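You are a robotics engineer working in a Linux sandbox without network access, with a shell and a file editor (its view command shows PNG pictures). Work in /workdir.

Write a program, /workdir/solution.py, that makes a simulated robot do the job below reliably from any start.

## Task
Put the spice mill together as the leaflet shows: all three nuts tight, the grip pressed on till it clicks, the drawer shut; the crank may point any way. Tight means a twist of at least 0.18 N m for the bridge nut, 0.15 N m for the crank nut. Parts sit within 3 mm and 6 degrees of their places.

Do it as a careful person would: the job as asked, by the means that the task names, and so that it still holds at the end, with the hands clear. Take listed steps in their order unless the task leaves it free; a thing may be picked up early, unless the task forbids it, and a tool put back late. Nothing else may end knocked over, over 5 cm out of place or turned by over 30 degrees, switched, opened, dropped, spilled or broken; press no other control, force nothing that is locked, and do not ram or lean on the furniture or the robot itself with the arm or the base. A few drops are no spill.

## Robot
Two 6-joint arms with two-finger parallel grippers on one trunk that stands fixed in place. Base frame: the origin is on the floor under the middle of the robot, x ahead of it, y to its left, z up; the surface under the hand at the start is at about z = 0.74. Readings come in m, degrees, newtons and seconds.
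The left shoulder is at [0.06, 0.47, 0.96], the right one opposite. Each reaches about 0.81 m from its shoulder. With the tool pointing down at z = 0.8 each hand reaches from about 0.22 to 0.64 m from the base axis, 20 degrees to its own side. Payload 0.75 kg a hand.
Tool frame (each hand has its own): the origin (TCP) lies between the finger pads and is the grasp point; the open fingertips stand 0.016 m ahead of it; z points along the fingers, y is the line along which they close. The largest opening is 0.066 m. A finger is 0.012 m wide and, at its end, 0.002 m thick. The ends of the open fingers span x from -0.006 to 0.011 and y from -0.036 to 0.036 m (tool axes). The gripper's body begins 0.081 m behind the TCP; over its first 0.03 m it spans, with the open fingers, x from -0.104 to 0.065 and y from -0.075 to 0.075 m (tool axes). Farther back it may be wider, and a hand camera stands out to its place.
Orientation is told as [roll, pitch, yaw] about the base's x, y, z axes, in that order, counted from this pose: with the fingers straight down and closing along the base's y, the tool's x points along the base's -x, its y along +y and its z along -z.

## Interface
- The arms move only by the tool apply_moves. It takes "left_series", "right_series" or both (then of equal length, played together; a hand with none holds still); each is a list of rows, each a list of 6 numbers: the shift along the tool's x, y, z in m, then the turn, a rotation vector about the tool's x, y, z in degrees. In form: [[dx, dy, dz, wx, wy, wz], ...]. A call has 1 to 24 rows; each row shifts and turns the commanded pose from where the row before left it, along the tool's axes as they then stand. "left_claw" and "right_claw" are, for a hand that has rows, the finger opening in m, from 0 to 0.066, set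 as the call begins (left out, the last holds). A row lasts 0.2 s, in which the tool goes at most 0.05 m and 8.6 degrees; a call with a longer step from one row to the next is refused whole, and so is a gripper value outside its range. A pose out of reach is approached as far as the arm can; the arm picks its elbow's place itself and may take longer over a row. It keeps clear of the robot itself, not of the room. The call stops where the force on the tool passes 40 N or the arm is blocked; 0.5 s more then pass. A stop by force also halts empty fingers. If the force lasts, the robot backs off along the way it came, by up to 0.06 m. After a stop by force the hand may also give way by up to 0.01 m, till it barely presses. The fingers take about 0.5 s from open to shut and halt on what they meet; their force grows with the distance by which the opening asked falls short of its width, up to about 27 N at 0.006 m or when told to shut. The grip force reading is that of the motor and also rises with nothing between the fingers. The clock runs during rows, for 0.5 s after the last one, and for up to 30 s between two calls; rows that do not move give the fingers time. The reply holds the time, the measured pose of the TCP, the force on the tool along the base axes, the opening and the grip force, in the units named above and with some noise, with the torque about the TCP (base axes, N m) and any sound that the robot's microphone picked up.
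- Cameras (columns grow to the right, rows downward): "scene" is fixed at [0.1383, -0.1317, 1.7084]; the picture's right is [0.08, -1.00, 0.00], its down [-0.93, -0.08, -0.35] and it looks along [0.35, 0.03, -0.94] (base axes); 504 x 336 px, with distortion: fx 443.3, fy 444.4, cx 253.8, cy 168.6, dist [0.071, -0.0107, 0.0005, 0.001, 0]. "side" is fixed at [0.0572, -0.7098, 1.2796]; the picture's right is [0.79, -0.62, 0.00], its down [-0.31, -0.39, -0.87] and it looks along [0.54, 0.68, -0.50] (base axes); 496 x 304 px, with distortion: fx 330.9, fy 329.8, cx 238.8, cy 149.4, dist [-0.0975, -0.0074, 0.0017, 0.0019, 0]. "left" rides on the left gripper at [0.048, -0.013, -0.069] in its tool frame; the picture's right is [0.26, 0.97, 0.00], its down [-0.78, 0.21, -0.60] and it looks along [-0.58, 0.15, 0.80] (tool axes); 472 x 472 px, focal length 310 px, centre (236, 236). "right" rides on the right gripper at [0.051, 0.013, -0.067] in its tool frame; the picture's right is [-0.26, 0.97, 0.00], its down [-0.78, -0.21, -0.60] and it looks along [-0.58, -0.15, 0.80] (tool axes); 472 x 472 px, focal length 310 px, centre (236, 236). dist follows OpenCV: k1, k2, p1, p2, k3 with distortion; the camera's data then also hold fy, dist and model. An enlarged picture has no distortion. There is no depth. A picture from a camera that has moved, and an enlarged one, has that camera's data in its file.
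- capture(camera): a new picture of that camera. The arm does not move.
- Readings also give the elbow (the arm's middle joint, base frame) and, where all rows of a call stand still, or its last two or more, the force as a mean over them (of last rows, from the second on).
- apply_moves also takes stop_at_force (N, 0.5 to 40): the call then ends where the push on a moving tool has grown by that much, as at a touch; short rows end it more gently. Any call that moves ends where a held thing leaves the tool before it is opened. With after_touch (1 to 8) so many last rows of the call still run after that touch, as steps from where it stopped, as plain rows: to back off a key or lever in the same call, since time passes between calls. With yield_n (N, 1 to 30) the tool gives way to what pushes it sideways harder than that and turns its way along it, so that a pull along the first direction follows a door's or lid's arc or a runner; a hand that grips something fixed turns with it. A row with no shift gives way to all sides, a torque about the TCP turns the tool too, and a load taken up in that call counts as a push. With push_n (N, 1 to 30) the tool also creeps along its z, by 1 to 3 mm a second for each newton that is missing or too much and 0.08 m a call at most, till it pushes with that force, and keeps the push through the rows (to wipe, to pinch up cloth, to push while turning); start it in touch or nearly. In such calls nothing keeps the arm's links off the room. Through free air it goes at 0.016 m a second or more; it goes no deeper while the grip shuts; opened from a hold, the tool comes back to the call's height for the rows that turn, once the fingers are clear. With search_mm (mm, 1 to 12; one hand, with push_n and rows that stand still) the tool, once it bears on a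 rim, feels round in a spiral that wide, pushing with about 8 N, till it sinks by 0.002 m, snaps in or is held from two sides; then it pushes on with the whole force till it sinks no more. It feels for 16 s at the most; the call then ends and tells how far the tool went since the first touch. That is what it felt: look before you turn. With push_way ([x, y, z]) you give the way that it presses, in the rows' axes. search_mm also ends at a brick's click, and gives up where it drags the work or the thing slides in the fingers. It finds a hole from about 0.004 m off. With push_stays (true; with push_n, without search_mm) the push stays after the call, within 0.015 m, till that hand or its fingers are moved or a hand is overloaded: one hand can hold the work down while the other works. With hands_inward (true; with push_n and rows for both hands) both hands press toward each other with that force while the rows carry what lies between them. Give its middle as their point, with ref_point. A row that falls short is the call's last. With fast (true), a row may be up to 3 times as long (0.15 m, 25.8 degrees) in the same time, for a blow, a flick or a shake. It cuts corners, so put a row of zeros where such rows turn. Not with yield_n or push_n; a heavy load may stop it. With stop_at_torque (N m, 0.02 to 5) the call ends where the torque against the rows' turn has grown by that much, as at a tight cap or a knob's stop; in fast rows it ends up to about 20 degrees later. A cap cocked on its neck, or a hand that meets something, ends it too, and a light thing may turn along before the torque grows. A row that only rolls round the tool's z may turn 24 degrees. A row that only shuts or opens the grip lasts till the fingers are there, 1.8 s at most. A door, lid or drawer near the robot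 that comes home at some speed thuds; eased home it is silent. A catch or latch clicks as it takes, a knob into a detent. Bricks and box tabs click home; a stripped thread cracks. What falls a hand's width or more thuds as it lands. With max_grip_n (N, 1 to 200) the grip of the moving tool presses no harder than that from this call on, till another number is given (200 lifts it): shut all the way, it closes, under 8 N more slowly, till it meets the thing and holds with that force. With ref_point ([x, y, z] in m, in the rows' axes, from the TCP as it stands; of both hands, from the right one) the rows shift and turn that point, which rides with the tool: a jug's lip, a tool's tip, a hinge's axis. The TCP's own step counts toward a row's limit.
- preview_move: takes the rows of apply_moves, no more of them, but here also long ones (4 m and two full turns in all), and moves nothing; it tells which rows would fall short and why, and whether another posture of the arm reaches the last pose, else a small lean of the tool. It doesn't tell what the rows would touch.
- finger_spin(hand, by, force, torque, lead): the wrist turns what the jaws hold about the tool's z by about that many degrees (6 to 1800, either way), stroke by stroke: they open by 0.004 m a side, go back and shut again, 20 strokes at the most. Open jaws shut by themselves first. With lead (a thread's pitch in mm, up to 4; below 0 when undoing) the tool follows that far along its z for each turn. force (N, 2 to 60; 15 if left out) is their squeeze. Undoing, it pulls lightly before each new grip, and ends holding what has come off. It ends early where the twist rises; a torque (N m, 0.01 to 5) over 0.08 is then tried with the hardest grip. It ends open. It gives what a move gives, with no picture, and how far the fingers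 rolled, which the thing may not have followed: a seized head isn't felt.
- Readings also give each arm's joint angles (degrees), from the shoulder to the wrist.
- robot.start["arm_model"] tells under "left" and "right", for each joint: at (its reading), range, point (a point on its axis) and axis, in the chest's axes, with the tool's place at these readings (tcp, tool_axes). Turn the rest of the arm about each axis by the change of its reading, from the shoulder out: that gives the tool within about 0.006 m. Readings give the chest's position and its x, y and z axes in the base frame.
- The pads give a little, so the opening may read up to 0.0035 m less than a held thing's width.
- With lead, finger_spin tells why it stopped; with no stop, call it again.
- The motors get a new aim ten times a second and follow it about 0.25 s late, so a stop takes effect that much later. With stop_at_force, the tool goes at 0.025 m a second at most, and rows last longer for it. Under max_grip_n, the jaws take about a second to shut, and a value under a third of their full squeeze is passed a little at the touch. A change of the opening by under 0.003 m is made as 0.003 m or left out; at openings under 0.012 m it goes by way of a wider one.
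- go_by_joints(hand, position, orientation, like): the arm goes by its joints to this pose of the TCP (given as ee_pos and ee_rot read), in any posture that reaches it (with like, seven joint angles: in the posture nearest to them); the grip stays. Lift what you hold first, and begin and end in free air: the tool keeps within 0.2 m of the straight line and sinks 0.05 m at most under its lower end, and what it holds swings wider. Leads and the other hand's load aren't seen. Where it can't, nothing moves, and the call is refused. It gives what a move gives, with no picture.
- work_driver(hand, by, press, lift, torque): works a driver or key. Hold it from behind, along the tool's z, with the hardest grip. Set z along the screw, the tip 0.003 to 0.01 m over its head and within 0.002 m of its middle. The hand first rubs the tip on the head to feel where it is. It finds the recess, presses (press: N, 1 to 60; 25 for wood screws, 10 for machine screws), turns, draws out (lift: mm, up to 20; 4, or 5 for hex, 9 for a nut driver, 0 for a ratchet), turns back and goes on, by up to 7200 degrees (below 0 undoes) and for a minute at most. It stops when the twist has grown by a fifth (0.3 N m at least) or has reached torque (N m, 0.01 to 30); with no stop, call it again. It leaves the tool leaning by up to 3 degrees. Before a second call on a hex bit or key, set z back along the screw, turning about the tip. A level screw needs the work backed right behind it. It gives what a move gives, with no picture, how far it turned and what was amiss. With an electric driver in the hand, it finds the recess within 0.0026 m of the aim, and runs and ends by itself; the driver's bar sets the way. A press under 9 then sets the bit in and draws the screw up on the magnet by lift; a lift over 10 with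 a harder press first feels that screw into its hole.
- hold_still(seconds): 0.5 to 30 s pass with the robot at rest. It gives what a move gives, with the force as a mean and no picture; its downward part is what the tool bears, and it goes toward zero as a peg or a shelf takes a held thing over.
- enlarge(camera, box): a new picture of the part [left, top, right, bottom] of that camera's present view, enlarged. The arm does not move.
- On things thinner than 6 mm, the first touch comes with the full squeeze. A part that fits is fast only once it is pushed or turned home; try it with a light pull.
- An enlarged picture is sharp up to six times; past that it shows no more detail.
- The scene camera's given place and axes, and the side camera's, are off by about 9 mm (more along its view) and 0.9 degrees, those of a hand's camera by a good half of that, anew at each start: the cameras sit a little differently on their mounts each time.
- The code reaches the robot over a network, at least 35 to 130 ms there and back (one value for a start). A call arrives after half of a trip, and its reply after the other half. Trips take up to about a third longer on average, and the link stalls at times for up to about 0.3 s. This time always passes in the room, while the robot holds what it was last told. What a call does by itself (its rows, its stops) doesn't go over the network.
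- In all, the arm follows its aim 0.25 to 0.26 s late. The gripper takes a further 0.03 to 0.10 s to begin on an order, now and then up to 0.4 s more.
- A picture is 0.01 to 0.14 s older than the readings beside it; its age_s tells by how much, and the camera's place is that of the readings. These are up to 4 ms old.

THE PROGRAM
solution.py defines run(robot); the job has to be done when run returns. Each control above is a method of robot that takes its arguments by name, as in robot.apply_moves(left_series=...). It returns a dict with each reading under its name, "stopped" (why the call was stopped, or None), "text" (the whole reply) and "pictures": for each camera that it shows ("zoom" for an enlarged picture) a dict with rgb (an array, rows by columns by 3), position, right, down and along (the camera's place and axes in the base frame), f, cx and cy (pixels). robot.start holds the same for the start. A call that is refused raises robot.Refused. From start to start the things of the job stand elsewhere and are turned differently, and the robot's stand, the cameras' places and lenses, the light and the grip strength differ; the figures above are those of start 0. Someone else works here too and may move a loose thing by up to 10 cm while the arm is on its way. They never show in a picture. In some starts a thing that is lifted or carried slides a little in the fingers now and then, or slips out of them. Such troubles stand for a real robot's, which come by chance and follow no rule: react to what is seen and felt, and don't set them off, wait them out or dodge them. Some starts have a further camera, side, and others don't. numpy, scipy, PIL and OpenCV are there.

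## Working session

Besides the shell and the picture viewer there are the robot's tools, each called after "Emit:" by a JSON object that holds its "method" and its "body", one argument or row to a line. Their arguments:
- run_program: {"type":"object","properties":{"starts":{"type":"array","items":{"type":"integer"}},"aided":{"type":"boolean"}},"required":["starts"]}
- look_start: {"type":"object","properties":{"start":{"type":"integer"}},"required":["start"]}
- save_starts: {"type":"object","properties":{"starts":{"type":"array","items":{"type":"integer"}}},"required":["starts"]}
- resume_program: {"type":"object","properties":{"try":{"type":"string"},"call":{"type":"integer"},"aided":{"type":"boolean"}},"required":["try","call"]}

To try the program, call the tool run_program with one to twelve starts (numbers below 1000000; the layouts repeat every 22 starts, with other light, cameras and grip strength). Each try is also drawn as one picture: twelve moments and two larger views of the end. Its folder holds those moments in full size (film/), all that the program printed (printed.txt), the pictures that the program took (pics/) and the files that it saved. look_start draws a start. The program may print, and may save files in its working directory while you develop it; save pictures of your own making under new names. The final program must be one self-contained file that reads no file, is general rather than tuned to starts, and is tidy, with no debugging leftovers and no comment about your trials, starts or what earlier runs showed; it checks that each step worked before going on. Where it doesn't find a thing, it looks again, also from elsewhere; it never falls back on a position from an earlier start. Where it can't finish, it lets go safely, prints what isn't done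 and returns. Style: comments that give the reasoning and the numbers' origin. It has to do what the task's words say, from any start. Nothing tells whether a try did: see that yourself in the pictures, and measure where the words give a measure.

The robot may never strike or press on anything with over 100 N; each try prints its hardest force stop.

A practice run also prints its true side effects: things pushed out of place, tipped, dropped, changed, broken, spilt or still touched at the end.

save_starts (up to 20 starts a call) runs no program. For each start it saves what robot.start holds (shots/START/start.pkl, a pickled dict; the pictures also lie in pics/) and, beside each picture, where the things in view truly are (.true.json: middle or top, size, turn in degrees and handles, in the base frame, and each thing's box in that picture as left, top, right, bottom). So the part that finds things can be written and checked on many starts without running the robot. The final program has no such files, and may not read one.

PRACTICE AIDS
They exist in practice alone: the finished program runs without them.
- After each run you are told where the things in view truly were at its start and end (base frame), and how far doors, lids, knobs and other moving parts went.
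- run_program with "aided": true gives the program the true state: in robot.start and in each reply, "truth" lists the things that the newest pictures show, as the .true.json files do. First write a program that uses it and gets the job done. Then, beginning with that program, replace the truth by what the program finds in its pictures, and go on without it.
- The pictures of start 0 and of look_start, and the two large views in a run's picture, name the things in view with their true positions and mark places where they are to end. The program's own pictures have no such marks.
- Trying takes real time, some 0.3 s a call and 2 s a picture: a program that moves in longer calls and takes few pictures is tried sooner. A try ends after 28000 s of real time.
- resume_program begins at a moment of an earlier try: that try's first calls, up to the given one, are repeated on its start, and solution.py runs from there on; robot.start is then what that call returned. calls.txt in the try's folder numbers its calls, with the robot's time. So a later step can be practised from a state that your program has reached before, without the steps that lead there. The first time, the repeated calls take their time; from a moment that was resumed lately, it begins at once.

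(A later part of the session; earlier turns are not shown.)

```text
truly, at the end (base frame, m): spice drawer middle [0.421, 0.03, 0.764], turned -90.0 degrees; burr spindle middle [0.437, 0.03, 0.846], turned 112.0 degrees; ring burr middle [0.437, 0.03, 0.811], turned -170.0 degrees; copper hopper middle [0.437, 0.03, 0.831], turned 79.0 degrees; mill bridge middle [0.437, 0.03, 0.855], turned -90.0 degrees; mill crank middle [0.405, 0.019, 0.896], turned -162.0 degrees; bridge nut middle [0.437, 0.078, 0.87], turned 143.0 degrees; bridge nut middle [0.437, -0.018, 0.87], turned 21.0 degrees; crank nut middle [0.437, 0.03, 0.905], turned -40.0 degrees; crank grip middle [0.371, 0.008, 0.911], turned 143.0 degrees; steel infuser middle [0.347, 0.56, 0.763], turned -90.0 degrees; drip dish middle [0.237, 0.59, 0.748], turned -90.0 degrees; water tank middle [0.477, 0.64, 0.791], turned -90.0 degrees; cacao vial middle [0.427, -0.67, 0.784], turned -69.0 degrees; drip nozzle middle [0.471, 0.56, 0.768], turned -90.0 degrees; small oak shelf middle [0.339, 0.71, 0.747], turned -90.0 degrees
17 -0.56 0.91 [ 0.01 -0.11  0.41] True 19 620.3920474386465
CHECKPOINT 11 call 903 t 1477.2 wall 1158
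==== STEP 12 press the grip on call 903 t 1477.2
   see 907 crank 0.68 n69 d [ 0.73 -0.48  0.95  0.16 -0.9   1.22]
  CRANK 0.68 [   0.73   -0.48  144.95    1.31    0.05 -162.78]
PLAN grip right 0.5 0.6 [-7.79  0.   27.  ] 60 [-66.86 -20.72 153.7    0.     0.    -2.78]
   see 911 grip 1.00 n165 d [-2.95 -0.92 -0.23 -0.1  -0.39  1.08]
   see 913 grip 1.00 n227 d [-0.17 -0.01 -0.32 -0.08 -0.5  -0.02]
before [-0.07 -0.37  0.02 -0.2   0.01 -0.09]
width 25.0 [-0.68  0.34 -0.18 -0.09  0.09 -0.16]
   see 928 grip 0.98 n215 d [ 0.29 -0.54  1.74 -0.97 -2.16 -1.43]
   see 928 grip 0.98 n215 d [ 0.29 -0.54  1.74 -0.97 -2.17 -1.44]
    sink [ 0.78 -0.03  3.24 -0.32 -0.12  0.28] 0 [0.8 0.1 1.9]
    sink [ 0.3  -0.    2.44  0.15 -0.1   0.17] 2.9 [ 0.2  0.4 -0.1]
    sink [ 0.2  -0.19 -1.93  0.05  0.08  0.  ] 0 [-0.1  0.3  0.5]
   see 936 mill 0.00 n0 d [0. 0. 0. 0. 0. 0.]
   see 936 crank 0.63 n138 d [ 0.28 -1.6   0.13 -0.09 -0.03 -0.29]
   see 937 grip 0.97 n212 d [-0.66 -0.2  -0.45 -0.49  1.98  0.08]
   see 937 grip 0.97 n212 d [-0.66 -0.19 -0.45 -0.49  1.98  0.08]
    sink [ 0.08  1.4  -2.12 -0.32  0.34  0.03] 0 [0.1 0.  0.2]
    sink [-0.26 -0.05 12.87  0.64 -0.17  0.05] 2.8 [-0.6 -0.3  0.6]
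    sink [-0.27  0.26  9.78  0.47 -0.08 -0.11] 0 [ 0.  -2.4  0.6]
    sink [-0.46  0.59  9.6   0.83 -0.28 -0.18] 2.8 [ 0.2 -0.3  0.7]
    sink [-0.35  0.79  8.41  0.65 -0.39 -0.04] 0 [-1.   0.4  1.1]
    sink [-0.44  1.3   5.92  0.65 -0.39 -0.03] 0 [-0.6 -0.1  1.6]
    sink [-0.72  0.84  2.37  0.62 -0.51 -0.01] 0 [ 0.  -0.8  0.9]
    sink [-2.3   1.94  0.88  0.44 -0.51  0.33] 0 [-2.  -2.7  4. ]
  LEFT grip 15.5 0.9 [-2.3   1.94  0.88  0.44 -0.51  0.33]
   see 950 grip 0.97 n213 d [-0.03 -0.   -0.   -0.02 -0.02  0.09]
   see 950 grip 0.97 n213 d [-0.03 -0.   -0.   -0.02 -0.02  0.09]
  FOLLOWED [-1.93  2.18  1.33  0.48 -0.53  0.4 ]
    press [ 1.09 -0.95 -6.   -0.24  0.27 -0.2 ] [-2.9 -3.   8.1] 
    press [ 1.36 -1.52 -6.   -0.13  0.47 -0.38] [-4.9 -6.1 12.7] 
    press [ 1.46 -2.07 -6.   -0.13  0.47 -0.43] [-5.4 -2.4 15.7] 
   ! 954 {'heard': 'snap'}
    press [ 1.51 -2.43 -6.   -0.29  0.57 -0.35] [-6.9 -2.2 18.8] snap
   see 960 mill 0.90 n17 d [-0.35 -0.93 -0.54  0.04  0.01 -0.  ]
   see 960 grip 0.89 n58 d [ 0.41 -1.95  1.3  -0.34  0.22  0.  ]
  SEATED grip 0.89 58 [ 0.41 -1.95  1.3  -0.34  0.22  0.  ]
CHECKPOINT 12 call 961 t 1554.1 wall 1216
END t 1564.5 calls 966 wall 1221

start 110: the program ran to its end; ended at 695 s after 671 calls; force stops 0; side effects: none; picture: runs/053_start110/film.png
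truly, at the start (base frame, m): spice drawer middle [0.489, 0.187, 0.756], turned 121.0 degrees; burr spindle middle [0.508, 0.016, 0.805], turned -104.0 degrees; ring burr middle [0.604, -0.128, 0.753], turned 87.0 degrees; copper hopper middle [0.29, -0.075, 0.757], turned 169.0 degrees; mill bridge middle [0.481, -0.279, 0.747], turned 179.0 degrees; mill crank middle [0.335, -0.318, 0.752], turned 172.0 degrees; bridge nut middle [0.603, -0.278, 0.748], turned -23.0 degrees; bridge nut middle [0.423, -0.005, 0.748], turned -66.0 degrees; crank nut middle [0.319, -0.226, 0.749], turned -112.0 degrees; crank grip middle [0.47, -0.332, 0.752], turned 180.0 degrees; spindle block middle [0.508, 0.016, 0.749], turned -104.0 degrees; steel infuser middle [0.397, 0.41, 0.763], turned -90.0 degrees
truly, at the end (base frame, m): spice drawer middle [0.471, -0.12, 0.764], turned -90.0 degrees; burr spindle middle [0.487, -0.12, 0.845], turned -109.0 degrees; ring burr middle [0.603, -0.071, 0.753], turned 83.0 degrees; copper hopper middle [0.29, -0.075, 0.757], turned 169.0 degrees; mill bridge middle [0.481, -0.279, 0.747], turned 179.0 degrees; mill crank middle [0.335, -0.318, 0.752], turned 172.0 degrees; bridge nut middle [0.603, -0.278, 0.748], turned -23.0 degrees; bridge nut middle [0.423, -0.005, 0.748], turned -66.0 degrees; crank nut middle [0.319, -0.226, 0.749], turned -112.0 degrees; crank grip middle [0.47, -0.332, 0.752], turned 180.0 degrees; tank lid middle [0.272, 0.62, 0.753], turned -90.0 degrees; small oak shelf middle [0.389, 0.56, 0.747], turned -90.0 degrees; drip dish middle [0.287, 0.44, 0.748], turned -90.0 degrees; steel infuser middle [0.397, 0.41, 0.763], turned -90.0 degrees; water tank middle [0.527, 0.49, 0.791], turned -90.0 degrees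; amber brewing glass middle [0.527, 0.57, 0.781], turned -90.0 degrees
ring 0.58 0.59 [116.07  47.67   0.04  -0.12  -0.03   0.37]
inspect ring 0.58 [115.58  47.39   0.     0.     0.     0.52]
Trying to put the ring burr on: no hand can get at the ring.
survey ring 0.84 [115.72  48.66   0.     0.     0.     2.43]
  askew ring 0.59 0.6 [115.83  47.54   0.06  -0.16   0.06  -0.32]
inspect ring 0.59 [115.31  47.23   0.     0.     0.     0.3 ]
Trying to put the ring burr on: no hand can get at the ring.
survey ring 0.84 [115.72  48.66   0.     0.     0.     2.39]
  askew ring 0.56 0.66 [177.78  16.67  32.54 158.87   2.42 -77.2 ]
inspect ring 0.56 [115.71  47.32   0.     0.     0.     0.39]
Trying to put the ring burr on: no hand can get at the ring.
survey ring 0.84 [115.72  48.65   0.     0.     0.     2.52]
  askew ring 0.56 0.56 [177.08  23.58  32.57 158.91   2.52 -76.87]
inspect ring 0.56 [115.34  47.41   0.     0.     0.    -0.32]
Trying to put the ring burr on: no hand can get at the ring.
survey ring 0.84 [115.72  48.66   0.     0.     0.     2.51]
  askew ring 0.56 0.56 [116.34  47.92   0.04  -0.1   -0.03  -1.41]
inspect ring 0.56 [115.73  47.58   0.     0.     0.    -1.49]
Trying to put the ring burr on: no hand can get at the ring.
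survey ring 0.84 [115.72  48.65   0.     0.     0.     2.42]
  askew ring 0.57 0.57 [116.47  47.85   0.05  -0.12  -0.05  -0.3 ]
inspect ring 0.57 [115.81  47.46   0.     0.     0.    -0.42]
Trying to put the ring burr on: no hand can get at the ring.
survey ring 0.84 [115.72  48.66   0.     0.     0.     2.45]
  askew ring 0.57 0.57 [116.22  47.77   0.06  -0.17  -0.     0.6 ]
inspect ring 0.57 [115.68  47.48   0.     0.     0.     0.45]
Trying to put the ring burr on: no hand can get at the ring.
survey ring 0.84 [115.72  48.66   0.     0.     0.     2.43]
  askew ring 0.57 0.57 [176.81  28.36  32.61 159.26   2.64 -76.59]
inspect ring 0.57 [115.48  47.48   0.     0.     0.    -0.66]
Trying to put the ring burr on: no hand can get at the ring.
survey ring 0.84 [115.72  48.66   0.     0.     0.     2.45]
  askew ring 0.57 0.57 [116.43  47.8    0.06  -0.17  -0.04   0.66]
inspect ring 0.57 [115.84  47.49   0.     0.     0.     0.89]
Trying to put the ring burr on: no hand can get at the ring.
survey ring 0.84 [115.72  48.66   0.     0.     0.     2.52]
  askew ring 0.58 0.58 [115.94  47.56   0.05  -0.14   0.01  -0.25]
inspect ring 0.58 [115.42  47.26   0.     0.     0.    -0.48]
Trying to put the ring burr on: no hand can get at the ring.
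GAVE UP put the ring burr on
END t 695.4 calls 671 wall 746

start 111: the program ran to its end; ended at 1704 s after 1107 calls; force stops 0; side effects: none; picture: runs/053_start111/film.png
truly, at the start (base frame, m): spice drawer middle [0.336, 0.236, 0.756], turned -79.0 degrees; burr spindle middle [0.487, 0.167, 0.805], turned -69.0 degrees; ring burr middle [0.342, 0.135, 0.753], turned -93.0 degrees; copper hopper middle [0.629, 0.295, 0.757], turned -1.0 degrees; mill bridge middle [0.232, -0.13, 0.747], turned 91.0 degrees; mill crank middle [0.482, -0.087, 0.752], turned 174.0 degrees; bridge nut middle [0.418, -0.256, 0.748], turned 110.0 degrees; bridge nut middle [0.364, -0.071, 0.748], turned -103.0 degrees; crank nut middle [0.303, -0.078, 0.749], turned 134.0 degrees; crank grip middle [0.559, 0.013, 0.752], turned 128.0 degrees; spindle block middle [0.487, 0.167, 0.749], turned -69.0 degrees
truly, at the end (base frame, m): spice drawer middle [0.471, 0.03, 0.764], turned -90.0 degrees; burr spindle middle [0.487, 0.03, 0.845], turned -80.0 degrees; ring burr middle [0.487, 0.03, 0.811], turned -147.0 degrees; copper hopper middle [0.487, 0.03, 0.831], turned -49.0 degrees; mill bridge middle [0.487, 0.03, 0.855], turned 91.0 degrees; mill crank middle [0.455, 0.02, 0.896], turned -163.0 degrees; bridge nut middle [0.487, -0.018, 0.87], turned 16.0 degrees; bridge nut middle [0.487, 0.078, 0.87], turned -40.0 degrees; crank nut middle [0.487, 0.03, 0.905], turned 152.0 degrees; crank grip middle [0.421, 0.009, 0.911], turned -18.0 degrees; drip dish middle [0.287, 0.59, 0.748], turned -90.0 degrees; steel infuser middle [0.397, 0.56, 0.763], turned -90.0 degrees; cacao vial middle [0.477, -0.67, 0.784], turned -69.0 degrees; small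 oak shelf middle [0.389, 0.71, 0.747], turned -90.0 degrees; water tank middle [0.527, 0.64, 0.791], turned -90.0 degrees; drip nozzle middle [0.521, 0.56, 0.768], turned -90.0 degrees
04] 0 [-1.   2.1  1.4]
    sink [-0.01 -2.09  1.34 -0.06  0.08 -0.37] 0 [-3.4  5.   6.3]
   see 1059 grip 0.98 n171 d [ 0.23 -1.4   1.69 -0.41  0.07 -2.04]
   see 1061 grip 0.98 n235 d [-0.02  0.21  1.64 -0.46  0.27 -0.05]
before [ 0.12 -0.71  0.96  0.2   0.04 -0.26]
width 25.0 [ 1.61 -2.24  1.67 -0.26 -0.37 -0.12]
   see 1071 grip 0.98 n214 d [ 2.18 -0.43  0.8  -0.52  0.33  0.39]
   see 1071 grip 0.98 n213 d [ 2.18 -0.43  0.8  -0.47  0.48  0.42]
    sink [-1.   -2.07 19.16 -0.49 -0.49 -0.43] 0 [-0.1  0.7  1.2]
    sink [-1.63  0.31 10.96  0.06  0.08 -0.15] 0 [ 0.3 -0.4  1.5]
    sink [ 0.96 -0.1   1.48 -0.17  0.02  0.19] 0 [ 0.6 -0.3  0.7]
    sink [ 1.18  0.22 -1.13  0.1   0.18  0.16] 0 [-0.1  0.7  0.2]
   see 1079 mill 0.00 n0 d [0. 0. 0. 0. 0. 0.]
   see 1079 crank 0.70 n172 d [ 0.63 -0.43  0.89 -0.04 -0.17 -0.16]
   see 1080 grip 0.96 n213 d [ 0.01 -0.01 -0.01  0.   -0.01  0.12]
   see 1080 grip 0.96 n213 d [ 0.01 -0.01 -0.01  0.   -0.01  0.12]
    sink [-0.23  0.74  0.37  0.35  0.    0.01] 0 [ 0.4 -0.7  1.1]
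    sink [-0.92  0.24 17.02 -0.07  0.15 -0.04] 0 [ 0.5 -0.4  1.3]
    sink [-0.87 -0.17 12.71  0.13  0.24 -0.19] 0 [-0.2  0.6  1.4]
    sink [-0.23 -0.68 10.88  0.01  0.24 -0.27] 0 [ 0.5 -0.2  2.3]
    sink [-0.25 -1.45  7.58 -0.07  0.18 -0.31] 0 [ 0.2 -0.4  1.7]
    sink [-0.22 -1.18  4.88 -0.08  0.19 -0.33] 0 [-0.5  0.   1.1]
    sink [ 0.05 -2.05  2.37 -0.28  0.11 -0.33] 0 [-0.2 -0.9  2.7]
    sink [-0.64 -3.05  1.43 -0.33 -0.01 -0.2 ] 1.9 [-1.3  0.4  4.2]
    sink [-0.42 -3.92  1.15 -0.43 -0.2  -0.16] 4.7 [-2.6  0.8  4.9]
  LEFT grip 15.5 1.2 [-0.42 -3.92  1.15 -0.43 -0.2  -0.16]
   see 1091 grip 0.95 n213 d [-0.04  0.02  0.01  0.03  0.04  0.42]
   see 1091 grip 0.95 n213 d [-0.04  0.02  0.01  0.03  0.04  0.42]
  FOLLOWED [ 0.34 -4.63  1.42 -0.39 -0.25  0.33]
    press [-0.1   2.23 -6.    0.2   0.12 -0.16] [ 0.7 -1.7 10.9] 
    press [-0.08  2.68 -6.    0.6   0.36  0.02] [ 0.7 -2.3 13.3] 
    press [ 0.02  2.44 -6.    0.66  0.43  0.27] [-1.6  0.5 15.1] 
   ! 1095 {'heard': 'snap'}
    press [ 0.09  2.34 -6.    0.56  0.48  0.13] [-0.4 -1.7 16.2] snap
   see 1102 mill 0.26 n19 d [-0.61  1.44 -1.3   0.07 -0.03 -0.06]
   see 1102 grip 0.39 n55 d [ 1.26  1.15 -1.5  -0.24  0.75 -0.02]
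   see 1103 mill 0.58 n15 d [ 0.92  0.19  0.25  0.02 -0.08 -0.08]
   see 1103 grip 1.00 n57 d [-1.17  5.15  2.06  0.29  0.39  0.  ]
  SEATED grip 1.0 57 [-1.17  5.15  2.06  0.29  0.39  0.  ]
CHECKPOINT 12 call 1104 t 1696.8 wall 1357
END t 1703.5 calls 1107 wall 1360

start 112: the program ran to its end; ended at 1778 s after 1133 calls; force stops 0; side effects: none; picture: runs/053_start112/film.png
truly, at the start (base frame, m): spice drawer middle [0.43, 0.13, 0.756], turned -1.0 degrees; burr spindle middle [0.65, 0.093, 0.805], turned -110.0 degrees; ring burr middle [0.428, 0.034, 0.753], turned -105.0 degrees; copper hopper middle [0.532, 0.274, 0.757], turned -27.0 degrees; mill bridge middle [0.584, -0.367, 0.747], turned 26.0 degrees; mill crank middle [0.445, -0.393, 0.752], turned 41.0 degrees; bridge nut middle [0.414, -0.096, 0.748], turned -99.0 degrees; bridge nut middle [0.667, -0.165, 0.748], turned 102.0 degrees; crank nut middle [0.45, -0.025, 0.749], turned -145.0 degrees; crank grip middle [0.478, -0.208, 0.752], turned -173.0 degrees; spindle block middle [0.65, 0.093, 0.749], turned -110.0 degrees
truly, at the end (base frame, m): spice drawer middle [0.571, -0.071, 0.764], turned -90.0 degrees; burr spindle middle [0.587, -0.07, 0.846], turned -106.0 degrees; ring burr middle [0.587, -0.07, 0.811], turned -84.0 degrees; copper hopper middle [0.586, -0.069, 0.831], turned -104.0 degrees; mill bridge middle [0.587, -0.07, 0.855], turned 90.0 degrees; mill crank middle [0.559, -0.05, 0.896], turned 144.0 degrees; bridge nut middle [0.587, -0.022, 0.87], turned -54.0 degrees; bridge nut middle [0.587, -0.118, 0.87], turned 51.0 degrees; crank nut middle [0.587, -0.07, 0.905], turned 91.0 degrees; crank grip middle [0.53, -0.029, 0.91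], turned 142.0 degrees; drip dish middle [0.387, 0.49, 0.748], turned -90.0 degrees; tank lid middle [0.372, 0.67, 0.753], turned -90.0 degrees; small oak shelf middle [0.489, 0.61, 0.747], turned -90.0 degrees; steel infuser middle [0.497, 0.46, 0.763], turned -90.0 degrees
3] True 25 803.7072276138216
CHECKPOINT 11 call 1073 t 1697.6 wall 1247
==== STEP 12 press the grip on call 1073 t 1697.6
   see 1077 crank 0.94 n72 d [-0.43 -0.11  0.76  0.37 -1.11 -1.11]
  CRANK 0.94 [ -0.43  -0.11 144.76  -1.23  -0.91 142.88]
PLAN grip right 0.1 0.7 [-8.46  0.   25.58] 70 [-55.82  42.24 153.7    0.     0.    -7.12]
   see 1080 grip 1.00 n165 d [-0.3   0.74  1.31 -0.19  0.06  0.02]
   see 1082 grip 0.99 n232 d [-0.27  0.18  1.59 -0.25  0.08 -0.05]
before [-0.46  0.21 -1.22  0.08  0.37  0.22]
width 25.0 [ 0.44  0.9  -1.34  0.22  0.13  0.24]
   see 1097 grip 0.97 n211 d [ 0.41  1.34 -0.16 -0.56 -1.05 -0.75]
   see 1097 grip 0.97 n211 d [ 0.41  1.34 -0.16 -0.56 -1.08 -0.76]
    sink [ 0.17  0.28  2.87 -0.17 -0.12  0.11] 0 [-0.2  0.7  1.3]
    sink [ 0.06  0.08 -2.59 -0.28  0.09 -0.07] 0 [-0.9 -2.3  1.2]
   see 1104 mill 0.00 n0 d [-0.38 -0.53 -0.    0.01 -0.01 -0.02]
   see 1104 crank 0.65 n123 d [ 0.04 -1.06  0.41  0.03  0.04 -0.61]
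   see 1105 grip 0.92 n213 d [ 0.19 -0.07 -0.05 -0.   -0.17 -0.81]
   see 1105 grip 0.92 n213 d [ 0.19 -0.07 -0.05 -0.   -0.17 -0.82]
    sink [-0.52  0.74 19.18  0.07 -0.07 -0.13] 2.0 [0.4 0.4 1. ]
    sink [-0.72  0.64 16.99  0.1  -0.08 -0.24] 0 [-0.5 -0.1  0.9]
    sink [-1.39  2.22 15.21  0.04 -0.08  0.37] 0 [0.6 1.3 1.7]
    sink [-1.61  0.53 10.34 -0.01  0.33  0.19] 0 [-0.8 -1.3  0.3]
    sink [-1.92  0.11  5.38 -0.6   0.6   0.2 ] 0 [-2.1 -3.2  0.5]
    sink [-1.92  0.31  2.89 -0.56  0.69  0.19] 0 [-1.  -1.8  0.5]
    sink [-1.8   0.72  2.59 -0.42  0.37  0.16] 2.7 [-2.5 -1.3  3. ]
    sink [-2.67  2.32  1.7  -0.41  0.16  0.46] 4.8 [-2.3 -0.4  2.3]
    sink [-2.56  2.71  1.41 -0.63 -0.01  0.49] 7.5 [-3.3 -2.3  5.5]
  LEFT grip 15.5 1.4 [-2.56  2.71  1.41 -0.63 -0.01  0.49]
   see 1115 grip 0.93 n215 d [-0.11 -0.01 -0.02 -0.04  0.16 -0.3 ]
   see 1115 grip 0.93 n215 d [-0.11 -0.01 -0.02 -0.04  0.16 -0.3 ]
  FOLLOWED [-2.7   2.53  0.6  -0.76  0.06  0.33]
    press [ 1.34 -1.41 -6.    0.38 -0.03 -0.16] [-1.6  0.5  6.2] 
    press [ 1.03 -1.83 -6.    0.16  0.2  -0.11] [-2.3  0.9 10.5] 
    press [ 0.86 -2.09 -6.   -0.13  0.45 -0.16] [-1.2  1.5 12.9] 
   ! 1119 {'heard': 'snap'}
    press [ 0.65 -2.34 -6.   -0.2   0.56 -0.29] [-1.8  2.7 16. ] snap
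   see 1127 mill 0.64 n17 d [-0.59 -0.36 -0.49  0.04  0.01 -0.01]
   see 1127 grip 0.80 n59 d [-1.1  -1.62  1.1  -0.01  0.15 -0.  ]
  SEATED grip 0.8 59 [-1.1  -1.62  1.1  -0.01  0.15 -0.  ]
CHECKPOINT 12 call 1128 t 1767.3 wall 1300
END t 1777.6 calls 1133 wall 1305

start 113: the program ran to its end; ended at 2158 s after 1374 calls; force stops 0; side effects: none; picture: runs/053_start113/film.png
truly, at the start (base frame, m): spice drawer middle [0.536, 0.288, 0.756], turned 7.0 degrees; burr spindle middle [0.496, 0.01, 0.805], turned -52.0 degrees; ring burr middle [0.399, -0.066, 0.753], turned 110.0 degrees; copper hopper middle [0.365, 0.092, 0.757], turned 173.0 degrees; mill bridge middle [0.578, -0.244, 0.747], turned 19.0 degrees; mill crank middle [0.371, -0.19, 0.752], turned 77.0 degrees; bridge nut middle [0.52, -0.442, 0.748], turned 135.0 degrees; bridge nut middle [0.548, -0.346, 0.748], turned 171.0 degrees; crank nut middle [0.596, -0.311, 0.749], turned 102.0 degrees; crank grip middle [0.402, -0.362, 0.752], turned -99.0 degrees; spindle block middle [0.496, 0.01, 0.749], turned -52.0 degrees; steel infuser middle [0.497, 0.41, 0.763], turned -90.0 degrees
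truly, at the end (base frame, m): spice drawer middle [0.571, -0.12, 0.764], turned -90.0 degrees; burr spindle middle [0.587, -0.12, 0.846], turned 52.0 degrees; ring burr middle [0.587, -0.12, 0.811], turned -164.0 degrees; copper hopper middle [0.586, -0.121, 0.831], turned 144.0 degrees; mill bridge middle [0.587, -0.12, 0.855], turned 90.0 degrees; mill crank middle [0.567, -0.093, 0.896], turned 126.0 degrees; bridge nut middle [0.587, -0.168, 0.87], turned 50.0 degrees; bridge nut middle [0.587, -0.072, 0.87], turned -48.0 degrees; crank nut middle [0.587, -0.12, 0.905], turned -123.0 degrees; crank grip middle [0.546, -0.064, 0.911], turned -118.0 degrees; tank lid middle [0.372, 0.62, 0.753], turned -90.0 degrees; drip dish middle [0.387, 0.44, 0.748], turned -90.0 degrees; small oak shelf middle [0.489, 0.56, 0.747], turned -90.0 degrees; steel infuser middle [0.497, 0.41, 0.763], turned -90.0 degrees
.18 0.72] True 22 728.9727636672505
CHECKPOINT 11 call 1316 t 2080.8 wall 1567
==== STEP 12 press the grip on call 1316 t 2080.8
   see 1319 crank 0.64 n85 d [-0.05 -0.61  0.7  -0.06 -0.92 -2.47]
  CRANK 0.64 [ -0.05  -0.61 144.7   -1.02  -0.46 121.53]
PLAN grip right 0.0 0.0 [-5.79  0.   29.39] 40 [-36.61  59.66 153.7    0.     0.    41.53]
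   see 1322 grip 0.98 n165 d [ 2.25  0.01 -0.12  0.44 -0.82  1.49]
   see 1324 grip 0.98 n225 d [ 0.18  0.04 -0.25  0.5  -1.41  0.08]
before [ 1.61  0.41  1.12  0.22 -0.27  0.04]
width 25.2 [ 1.02  0.52  0.95 -0.22 -0.14 -0.04]
   see 1340 grip 0.96 n205 d [-0.46 -0.18 -0.05  0.07 -0.12 -0.01]
   see 1340 grip 0.96 n205 d [-0.46 -0.18 -0.05  0.08 -0.12 -0.01]
    sink [-1.44  0.76 -1.92  0.18  0.14 -0.22] 0 [-0.6 -0.5  0.4]
   see 1346 mill 1.00 n3 d [-0.39 -0.34 -0.42 -0.04 -0.    0.  ]
   see 1346 crank 0.73 n176 d [ 0.68  0.06 -0.25  0.15 -0.15  0.58]
   see 1347 grip 0.89 n204 d [ 0.    0.    0.02 -0.07  0.11  1.25]
   see 1347 grip 0.89 n204 d [ 0.    0.    0.02 -0.07  0.11  1.24]
    sink [-0.23 -0.01  0.83 -0.17  0.3   0.1 ] 0 [ 0.6 -0.2  1.6]
    sink [ 0.23  0.34 18.14 -0.17  0.3   0.1 ] 0 [-0.1 -0.5  1.1]
    sink [ 1.12 -0.07 13.96  0.22 -0.29 -0.29] 0 [-0.5  0.2  1.5]
    sink [ 0.36  0.11 12.16 -0.05 -0.53  0.18] 0 [0.  0.  1.3]
    sink [-0.78  0.15  8.39  0.05 -0.18  0.35] 0 [0.2 0.2 0.4]
    sink [-0.87  0.16  6.18  0.17 -0.2   0.32] 0 [0.2 1.1 0.3]
    sink [-1.76 -0.76  2.5  -0.02 -0.1   0.35] 0 [-1.1 -0.4  1. ]
    sink [-1.23 -0.34  2.15  0.3  -0.36  0.31] 2.7 [-0.1  1.   2.1]
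    sink [-0.71  0.48  1.64  0.39 -0.55  0.55] 5.1 [-1.6 -1.1  5.1]
  LEFT grip 15.5 1.6 [-0.71  0.48  1.64  0.39 -0.55  0.55]
   see 1357 grip 0.94 n204 d [-0.1  -0.08  0.01 -0.16  0.21  1.33]
   see 1357 grip 0.94 n204 d [-0.1  -0.08  0.01 -0.16  0.21  1.34]
  FOLLOWED [-0.72  0.6   1.88  0.3  -0.37  1.85]
    press [ 0.39 -0.14 -6.   -0.15  0.18 -0.93] [-1.6 -0.6  6.7] 
    press [-0.34 -0.34 -6.   -0.22  0.33 -0.42] [-1.4 -1.2 10.5] 
    press [-0.6  -0.54 -6.   -0.31  0.39 -0.3 ] [-1.5 -1.4 13.2] 
    press [-1.03 -0.98 -6.   -0.4   0.51 -0.14] [-1.4 -0.1 16.1] 
   ! 1362 {'heard': 'snap'}
    press [-1.3  -1.2  -6.   -0.48  0.57  0.14] [-1.1  0.2 18.5] snap
   see 1370 mill 0.67 n40 d [ 0.16 -0.19 -0.36 -0.14 -0.03 -0.  ]
   see 1370 grip 0.50 n47 d [-0.79  0.49 -2.28 -0.02 -0.01 -0.  ]
  SEATED grip 0.5 47 [-0.79  0.49 -2.28 -0.02 -0.01 -0.  ]
CHECKPOINT 12 call 1371 t 2150.5 wall 1625
END t 2157.6 calls 1374 wall 1628

start 98: the program ran to its end; ended at 2105 s after 1367 calls; force stops 0; side effects: none; picture: runs/053_start98/film.png
truly, at the start (base frame, m): spice drawer middle [0.431, 0.15, 0.756], turned -125.0 degrees; burr spindle middle [0.638, 0.093, 0.805], turned -93.0 degrees; ring burr middle [0.434, -0.039, 0.753], turned 84.0 degrees; copper hopper middle [0.475, 0.329, 0.757], turned 111.0 degrees; mill bridge middle [0.662, -0.231, 0.747], turned -94.0 degrees; mill crank middle [0.452, -0.285, 0.752], turned 149.0 degrees; bridge nut middle [0.347, -0.055, 0.748], turned 14.0 degrees; bridge nut middle [0.542, -0.204, 0.748], turned 7.0 degrees; crank nut middle [0.492, -0.129, 0.749], turned -53.0 degrees; crank grip middle [0.337, -0.237, 0.752], turned 150.0 degrees
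truly, at the end (base frame, m): spice drawer middle [0.572, -0.02, 0.764], turned -90.0 degrees; burr spindle middle [0.587, -0.02, 0.846], turned 121.0 degrees; ring burr middle [0.586, -0.02, 0.811], turned 144.0 degrees; copper hopper middle [0.586, -0.021, 0.831], turned -32.0 degrees; mill bridge middle [0.586, -0.019, 0.855], turned -90.0 degrees; mill crank middle [0.561, -0.042, 0.896], turned -139.0 degrees; bridge nut middle [0.587, 0.028, 0.87], turned 58.0 degrees; bridge nut middle [0.587, -0.068, 0.87], turned 13.0 degrees; crank nut middle [0.586, -0.02, 0.905], turned -31.0 degrees; crank grip middle [0.534, -0.066, 0.91], turned -173.0 degrees; drip dish middle [0.387, 0.54, 0.748], turned -90.0 degrees; steel infuser middle [0.497, 0.51, 0.763], turned -90.0 degrees; tank lid middle [0.372, 0.72, 0.753], turned -90.0 degrees; small oak shelf middle [0.488, 0.66, 0.747], turned -90.0 degrees
 0.01] 23.8
   see 1300 mill 0.00 n0 d [ 0.36 -0.79  0.    0.02  0.01 -0.02]
   see 1300 cap 0.72 n67 d [ -0.08  -0.65   1.99   0.08  -0.06 -19.64]
  HEIGHT cap 42 -0.78 0.72 [-0.08 -0.65  1.99] True 7 690.0939871184693
CHECKPOINT 11 call 1310 t 2032.0 wall 1578
==== STEP 12 press the grip on call 1310 t 2032.0
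   see 1312 crank 0.91 n74 d [ 0.51  0.24  0.62 -0.31 -1.88  0.34]
  CRANK 0.91 [   0.51    0.24  144.62    2.16   -1.21 -139.64]
PLAN grip right 0.0 0.0 [-5.79  0.   29.39] 40 [-53.34 -45.33 153.7    0.     0.    40.36]
   see 1315 grip 1.00 n164 d [ 0.34  1.74  0.9  -0.09  0.15 -0.7 ]
   see 1317 grip 0.99 n223 d [-0.09 -0.49  1.21 -0.33  0.31  0.  ]
before [-0.32  1.03  0.07  0.3   0.19  0.14]
width 25.1 [-0.89 -0.06 -1.09  0.07  0.11  0.02]
   see 1333 grip 0.97 n215 d [-0.34  0.32  0.08 -0.38  0.06  0.2 ]
   see 1333 grip 0.98 n213 d [-0.33  0.32  0.06 -0.72 -0.29  0.08]
    sink [-0.8   0.56 -2.88 -0.33  0.25 -0.01] 0 [-0.7 -1.1  0.7]
   see 1339 mill 0.85 n132 d [-0.25 -0.31  0.4   0.08  0.09  0.04]
   see 1339 crank 0.79 n84 d [-0.04  0.71  0.34 -0.02  0.02 -0.17]
   see 1340 grip 0.97 n206 d [ 0.63 -0.18 -2.24 -2.11  0.43 -0.28]
   see 1340 grip 0.97 n206 d [ 0.62 -0.18 -2.24 -2.14  0.46 -0.27]
    sink [ 1.12 -1.19 12.11 -0.06 -0.49 -0.06] 4.1 [0.2 1.4 0.8]
    sink [ 1.44 -0.7  12.46  0.16 -0.69  0.04] 7.4 [-0.5 -0.1  0.8]
    sink [ 0.9  -0.45  8.86  0.01 -0.31  0.1 ] 0 [-0.9 -1.   0.3]
    sink [ 0.95 -0.08  7.55  0.07 -0.39  0.13] 0 [ 0.1 -0.4  0.8]
    sink [ 0.24 -0.19  4.45  0.15 -0.34  0.14] 0 [0.3 0.  1.1]
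    sink [ 0.47 -0.43  2.14  0.16 -0.33  0.16] 0 [-0.6 -0.5  0.7]
    sink [ 0.9   0.18  2.03  0.32 -0.58  0.19] 2.5 [-1.4 -1.   6.1]
  LEFT grip 15.5 2.0 [ 0.9   0.18  2.03  0.32 -0.58  0.19]
   see 1354 grip 0.97 n213 d [-0.87 -0.8   0.09 -1.84  1.85  0.09]
   see 1354 grip 0.98 n214 d [-0.9  -0.82  0.09 -1.91  1.99 -1.46]
  FOLLOWED [-0.35 -0.31  2.39 -1.6   1.26  0.4 ]
    press [-0.17 -0.25 -6.    0.8  -0.63 -0.2 ] [-4.  -5.2 10.9] 
    press [-1.   -0.39 -6.    0.26 -0.23  0.05] [-6.5 -6.4 15.2] 
    press [-1.02 -0.49 -6.   -0.08  0.14  0.02] [-7.3 -7.  17. ] 
   ! 1358 {'heard': 'snap'}
    press [-1.05 -0.55 -6.   -0.36  0.44 -0.01] [-7.7 -7.7 16.4] snap
   see 1363 mill 0.76 n203 d [ 0.11 -0.32 -0.05  0.3  -0.29 -0.15]
   see 1363 grip 0.96 n51 d [-0.24 -0.41  2.16 -0.34  0.32 -0.  ]
  SEATED grip 0.96 51 [-0.22 -0.39  2.16 -0.34  0.32 -0.  ]
CHECKPOINT 12 call 1364 t 2097.8 wall 1634
END t 2104.5 calls 1367 wall 1637

start 100: the program ran to its end; ended at 2024 s after 1261 calls; force stops 0; side effects: none; picture: runs/053_start100/film.png
truly, at the start (base frame, m): spice drawer middle [0.282, 0.049, 0.756], turned -34.0 degrees; burr spindle middle [0.494, 0.249, 0.805], turned -108.0 degrees; ring burr middle [0.321, 0.162, 0.753], turned 9.0 degrees; copper hopper middle [0.325, 0.361, 0.757], turned -82.0 degrees; mill bridge middle [0.407, -0.072, 0.747], turned 141.0 degrees; mill crank middle [0.446, 0.162, 0.752], turned -8.0 degrees; bridge nut middle [0.59, -0.345, 0.748], turned -151.0 degrees; bridge nut middle [0.429, -0.24, 0.748], turned -95.0 degrees; crank nut middle [0.663, -0.193, 0.749], turned -6.0 degrees; crank grip middle [0.631, 0.02, 0.752], turned -159.0 degrees; spindle block middle [0.494, 0.249, 0.749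], turned -108.0 degrees
truly, at the end (base frame, m): spice drawer middle [0.521, 0.031, 0.764], turned -90.0 degrees; burr spindle middle [0.536, 0.03, 0.846], turned -43.0 degrees; ring burr middle [0.536, 0.03, 0.811], turned -128.0 degrees; copper hopper middle [0.536, 0.03, 0.831], turned -33.0 degrees; mill bridge middle [0.536, 0.031, 0.855], turned 90.0 degrees; mill crank middle [0.503, 0.037, 0.896], turned 170.0 degrees; bridge nut middle [0.537, 0.078, 0.87], turned -40.0 degrees; bridge nut middle [0.537, -0.018, 0.87], turned 146.0 degrees; crank nut middle [0.536, 0.03, 0.905], turned 78.0 degrees; crank grip middle [0.467, 0.043, 0.91], turned 100.0 degrees; drip dish middle [0.337, 0.59, 0.748], turned -90.0 degrees; steel infuser middle [0.447, 0.56, 0.763], turned -90.0 degrees; small oak shelf middle [0.438, 0.71, 0.747], turned -90.0 degrees; tank lid middle [0.322, 0.77, 0.753], turned -90.0 degrees; cacao vial middle [0.527, -0.67, 0.784], turned -69.0 degrees; water tank middle [0.577, 0.64, 0.791], turned -90.0 degrees
8 -0.76 -0.17  0.01] 3.8 [-0.9  2.5  4.7]
    sink [ 2.83 -2.52  2.8  -0.53  0.01  0.63] 0 [-0.7  2.1 12.3]
inspect grip 1.0 [-220.12  -46.37    7.74  -45.19   65.26   58.68]
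PLAN grip left 0.4 0.1 [-5.79  0.   29.39] 40 [-69.72   6.21 153.7    0.     0.   -45.09]
   see 1204 grip 0.98 n164 d [-1.59 -0.75  2.94 -0.23  0.12 -0.43]
   see 1206 grip 0.98 n228 d [ 0.09 -0.07  2.89 -0.33  0.11 -0.01]
before [ 0.45  0.14 -0.15 -0.05 -0.08 -0.02]
width 25.0 [ 1.59 -0.69  0.14 -0.4  -0.12  0.19]
   see 1226 grip 0.98 n204 d [ 1.6  -1.57  1.05 -0.9  -0.39  0.4 ]
   see 1226 grip 0.98 n204 d [ 1.6  -1.57  1.05 -0.88 -0.41  0.39]
    sink [ 1.75  0.77 -1.26  0.56  0.29  0.36] 0 [0.  0.8 1.2]
   see 1232 mill 0.84 n122 d [-0.6   0.31  0.86 -0.02 -0.21 -0.16]
   see 1232 crank 0.75 n119 d [ 1.29  0.38  0.26  0.03 -0.    0.38]
   see 1233 grip 0.95 n202 d [-0.02 -0.04 -0.01 -0.17 -0.04  0.57]
   see 1233 grip 0.95 n202 d [-0.02 -0.04 -0.01 -0.17 -0.04  0.56]
    sink [-0.32  0.81 -2.84  0.15  0.16  0.2 ] 0 [ 1.7 -1.1  1.1]
    sink [-0.68 -0.47 15.4  -0.2  -0.18 -0.14] 2.1 [-0.1 -1.1  1.1]
    sink [-0.72 -1.1  14.09 -0.33 -0.19 -0.12] 0 [-1.1 -0.4  2.5]
    sink [-2.1  -0.32  9.16  0.23  0.38 -0.21] 0 [-0.5  0.7  0.5]
    sink [-1.75 -0.64  7.23  0.16  0.32 -0.42] 0 [ 1.6 -1.2  0.2]
    sink [-1.61 -1.08  3.75  0.21  0.27 -0.38] 0 [ 0.2 -0.9  1. ]
    sink [-1.66 -0.81  1.92  0.08  0.26 -0.46] 0 [ 0.3 -0.1  2.1]
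    sink [-1.52 -2.08  1.6  -0.21 -0.02 -0.49] 2.1 [-1.3 -0.5  3.7]
    sink [-2.73 -3.3   0.92 -0.28 -0.1  -0.39] 4.4 [-1.2  0.8  4.5]
  LEFT grip 15.5 0.9 [-2.73 -3.3   0.92 -0.28 -0.1  -0.39]
   see 1244 grip 0.98 n201 d [-0.01  0.07  0.    0.22  0.05 -0.27]
   see 1244 grip 0.98 n201 d [-0.01  0.07  0.    0.22  0.05 -0.27]
  FOLLOWED [-3.33 -3.79  1.07 -0.   -0.01 -0.78]
    press [ 1.64  1.87 -6.    0.    0.01  0.39] [-3.9  1.4  8.5] 
    press [ 1.71  3.06 -6.    0.15  0.21  0.21] [-3.1 -0.8 14.4] 
    press [ 1.73  3.96 -6.    0.51  0.4   0.43] [-4.9 -0.4 15.4] 
   ! 1248 {'heard': 'snap'}
    press [ 1.66  4.15 -6.    0.67  0.46  0.26] [-4.3 -1.2 18.6] snap
   see 1256 mill 0.80 n165 d [-0.43  0.56  0.05  0.01 -0.16  0.08]
   see 1256 grip 0.04 n47 d [ 0.13  0.08  1.86  0.03  0.1  -0.  ]
   see 1257 mill 0.79 n164 d [-0.34  0.49  0.27 -0.05 -0.12 -0.02]
   see 1257 grip 0.97 n48 d [-0.98  7.11  1.62  0.61  0.31 -0.  ]
  SEATED grip 0.97 48 [-0.98  7.11  1.63  0.61  0.31 -0.  ]
CHECKPOINT 12 call 1258 t 2016.6 wall 1576
END t 2023.8 calls 1261 wall 1580
```

```bash
cd /workdir && grep -E '====|Trying|GAVE|PLAN|CARRY|SHOVE|inspect|survey|askew|SEATED|  !' runs/053_start110/printed.txt | head -70 | cut -c1-200; for s in 96 102 104 105 106 107 111 112 113 98 100; do echo "--- $s"; grep -E 'Trying|GAVE|Traceback|blocked|stopped' runs/053_start$s/printed.txt | cut -c1-150 | grep -v "'stopped': 'twist\|torque" | head -12; done
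```

```text
==== STEP 0 find the mill and its parts call 0 t 0
survey drawer 0.85 [  -7.54  302.07    0.     -0.     -0.   -148.84]
survey block 0.85 [ 20.37 136.     0.     0.     0.    76.43]
survey hopper 0.92 [-196.98   45.36    0.      0.      0.      0.67]
survey bridge 0.65 [  -6.16 -158.64   -0.      0.      0.     -1.21]
survey crank 0.72 [-117.87 -203.52    0.      0.      0.    171.97]
survey ring 0.86 [116.15  -7.58   0.     0.     0.     0.72]
survey nut 0.8 [-64.67 114.74   0.     0.     0.     1.05]
survey nut 0.78 [ 116.06 -157.57   -0.      0.      0.      0.19]
survey cap 0.95 [-168.32 -106.44    0.      0.      0.      9.12]
survey grip 1.0 [ -22.96 -197.63    7.74   45.28   65.22  -58.79]
==== STEP 1 put the drawer in call 110 t 102.0
PLAN drawer left 0.4 0.4 [-14.92  -0.    26.46] 20 [-156.92  181.78    0.      0.      0.     40.  ] right 0.2 0.3 [-21.08   0.    26.46] 20 [-52.   0.   9.   0.   3.   0.]
CARRY drawer left 0.4 0.4 [ -14.92   -0.     26.46 -177.27    0.     31.26] [-156.92  181.78    0.      0.      0.     40.  ]
==== STEP 2 shut the drawer call 195 t 215.8
==== STEP 3 stand the spindle in the body call 221 t 245.4
PLAN spindle right 0.1 0.0 [-4.5   0.   73.79] 30 [ 0.   0.  59.5  0.   0.  40. ]
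  SEATED spindle 0.74 84 [-0.61  0.1   0.34 -0.18  0.4   0.  ]
==== STEP 4 put the ring burr on call 266 t 296.6
PLAN ring right 1.6 1.0 [-4.5   0.   28.79] 30 [ 0.  0. 67.  0.  0. 70.]
Trying to put the ring burr on: the ring is not where it was.
survey ring 0.84 [115.72  48.66   0.     0.     0.     2.41]
  askew ring 0.57 0.56 [115.89  47.53   0.05  -0.14  -0.01  -0.62]
inspect ring 0.57 [115.44  47.29  -0.     0.     0.    -0.26]
Trying to put the ring burr on: no hand can get at the ring.
survey ring 0.84 [115.72  48.65   0.     0.     0.     2.44]
  askew ring 0.57 0.56 [115.8   47.68   0.05  -0.15  -0.03  -3.3 ]
inspect ring 0.57 [115.3   47.41   0.     0.     0.    -0.6 ]
Trying to put the ring burr on: no hand can get at the ring.
survey ring 0.84 [115.73  48.66   0.     0.     0.     2.48]
  askew ring 0.57 0.56 [116.28  47.95   0.04  -0.1   -0.02  -0.99]
inspect ring 0.57 [115.72  47.63  -0.     0.     0.    -0.4 ]
Trying to put the ring burr on: no hand can get at the ring.
survey ring 0.84 [115.72  48.65   0.     0.     0.     2.49]
  askew ring 0.56 0.56 [115.92  47.78   0.05  -0.15   0.01  -0.25]
inspect ring 0.56 [115.41  47.49   0.     0.     0.    -0.19]
Trying to put the ring burr on: no hand can get at the ring.
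survey ring 0.84 [115.72  48.65   0.     0.     0.     2.52]
  askew ring 0.57 0.57 [116.09  47.7    0.06  -0.16  -0.     0.49]
inspect ring 0.57 [115.58  47.41   0.     0.     0.     0.29]
Trying to put the ring burr on: no hand can get at the ring.
survey ring 0.84 [115.71  48.65   0.     0.     0.     2.53]
  askew ring 0.54 0.54 [116.13  47.73   0.05  -0.14  -0.    -1.68]
inspect ring 0.54 [115.69  47.49  -0.     0.     0.    -0.29]
Trying to put the ring burr on: no hand can get at the ring.
survey ring 0.84 [115.73  48.66   0.     0.     0.     2.45]
  askew ring 0.58 0.58 [116.3   47.88   0.08  -0.22  -0.02   1.71]
inspect ring 0.58 [115.61  47.51   0.     0.     0.     1.12]
Trying to put the ring burr on: no hand can get at the ring.
survey ring 0.84 [115.71  48.65   0.     0.     0.     2.35]
  askew ring 0.57 0.57 [177.39  23.99  32.56 159.01   2.68 -77.15]
inspect ring 0.57 [115.73  47.42  -0.     0.     0.     0.11]
Trying to put the ring burr on: no hand can get at the ring.
survey ring 0.84 [115.73  48.66   0.     0.     0.     2.42]
  askew ring 0.59 0.59 [177.62  24.4   32.58 159.11   2.89 -76.87]
inspect ring 0.59 [115.81  47.75   0.     0.     0.     1.03]
Trying to put the ring burr on: no hand can get at the ring.
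survey ring 0.84 [115.71  48.65   0.     0.     0.     2.36]
  askew ring 0.58 0.59 [116.07  47.67   0.04  -0.12  -0.03   0.37]
inspect ring 0.58 [115.58  47.39   0.     0.     0.     0.52]
Trying to put the ring burr on: no hand can get at the ring.
survey ring 0.84 [115.72  48.66   0.     0.     0.     2.43]
  askew ring 0.59 0.6 [115.83  47.54   0.06  -0.16   0.06  -0.32]
inspect ring 0.59 [115.31  47.23   0.     0.     0.     0.3 ]
Trying to put the ring burr on: no hand can get at the ring.
survey ring 0.84 [115.72  48.66   0.     0.     0.     2.39]
  askew ring 0.56 0.66 [177.78  16.67  32.54 158.87   2.42 -77.2 ]
inspect ring 0.56 [115.71  47.32   0.     0.     0.     0.39]
Trying to put the ring burr on: no hand can get at the ring.
survey ring 0.84 [115.72  48.65   0.     0.     0.     2.52]
--- 96
   ! 47 {'stopped': 'stopped in row 8 (left hand): the arm was blocked; the commanded pose is now the measured one', 'stopped in row 8 (left hand)': '
   ! 49 {'stopped': 'stopped in row 9 (left hand): the arm was blocked; the commanded pose is now the measured one', 'stopped in row 9 (left hand)': '
Trying to find the mill and its parts: the left arm was stopped on its way: stopped in row 9 (left hand): the arm was blocked; the commanded pose is n
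   ! 99 {'stopped': 'stopped in row 7 (left hand): the arm was blocked; the commanded pose is now the measured one', 'stopped in row 7 (left hand)': '
   ! 101 {'stopped': 'stopped in row 12 (left hand): the arm was blocked; the commanded pose is now the measured one', 'stopped in row 12 (left hand)'
Trying to find the mill and its parts: the left arm was stopped on its way: stopped in row 12 (left hand): the arm was blocked; the commanded pose is 
   ! 550 {'stopped': 'stopped in row 6 (right hand): the held thing left the tool; the commanded pose is now the measured one', 'heard': 'thud', 'stop
Trying to put the bridge on: the bridge slipped out of the fingers.
   ! 804 {'stopped': "stopped in row 18 (right hand): the force on the tool changed by as much as was asked; the commanded pose now lies on the row's 
   ! 968 {'stopped': "stopped in row 21 (left hand): the force on the tool changed by as much as was asked; the commanded pose now lies on the row's l
--- 102
Trying to put the drawer in: the drawer is not where it was.
--- 104
--- 105
   ! 109 {'stopped': 'stopped in row 8 (left hand): the held thing left the tool; the commanded pose is now the measured one', 'stopped in row 8 (left
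Trying to put the drawer in: the drawer slipped out of the fingers.
   ! 144 {'stopped': 'stopped in row 6 (left hand): the held thing left the tool; the commanded pose is now the measured one', 'stopped in row 6 (left
Trying to put the drawer in: the drawer slipped out of the fingers.
   ! 458 {'stopped': 'stopped in row 5 (right hand): the held thing left the tool; the commanded pose is now the measured one', 'stopped in row 5 (rig
Trying to put the bridge on: the bridge slipped out of the fingers.
   ! 571 {'stopped': "stopped in row 19 (right hand): the force on the tool changed by as much as was asked; the commanded pose now lies on the row's 
   ! 841 {'stopped': 'stopped in row 5 (right hand): the held thing left the tool; the commanded pose is now the measured one', 'heard': 'thud', 'stop
Trying to put the crank on: the crank slipped out of the fingers.
--- 106
Trying to put the drawer in: the hand did not get to the drawer.
--- 107
   ! 516 {'stopped': 'stopped in row 1 (left hand): the force on the tool passed its limit at 40 N (the readings are from after the stop); the command
--- 111
   ! 789 {'stopped': 'stopped in row 18 (right hand): the held thing left the tool; the commanded pose is now the measured one', 'stopped in row 18 (r
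--- 112
--- 113
   ! 497 {'stopped': 'stopped in row 5 (right hand): the held thing left the tool; the commanded pose is now the measured one', 'stopped in row 5 (rig
Trying to run the first bridge nut down: the nut slipped out of the fingers.
Trying to run the first bridge nut down: the nut is not where it was.
--- 98
   ! 44 {'stopped': 'stopped in row 9 (left hand): the arm was blocked; the commanded pose is now the measured one', 'stopped in row 9 (left hand)': '
   ! 352 {'stopped': 'stopped in row 5 (right hand): the held thing left the tool; the commanded pose is now the measured one', 'heard': 'thud', 'stop
Trying to put the ring burr on: the ring slipped out of the fingers.
Trying to put the bridge on: the bridge did not go into its place.
   ! 600 {'stopped': 'stopped in row 4 (right hand): the held thing left the tool; the commanded pose is now the measured one', 'stopped in row 4 (rig
Trying to put the bridge on: the bridge slipped out of the fingers.
   ! 1221 {'stopped': 'stopped in row 8 (left hand): the held thing left the tool; the commanded pose is now the measured one', 'stopped in row 8 (lef
--- 100
   ! 586 {'stopped': 'stopped in row 4 (right hand): the held thing left the tool; the commanded pose is now the measured one', 'stopped in row 4 (rig
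Trying to run the first bridge nut down: the nut slipped out of the fingers.
```

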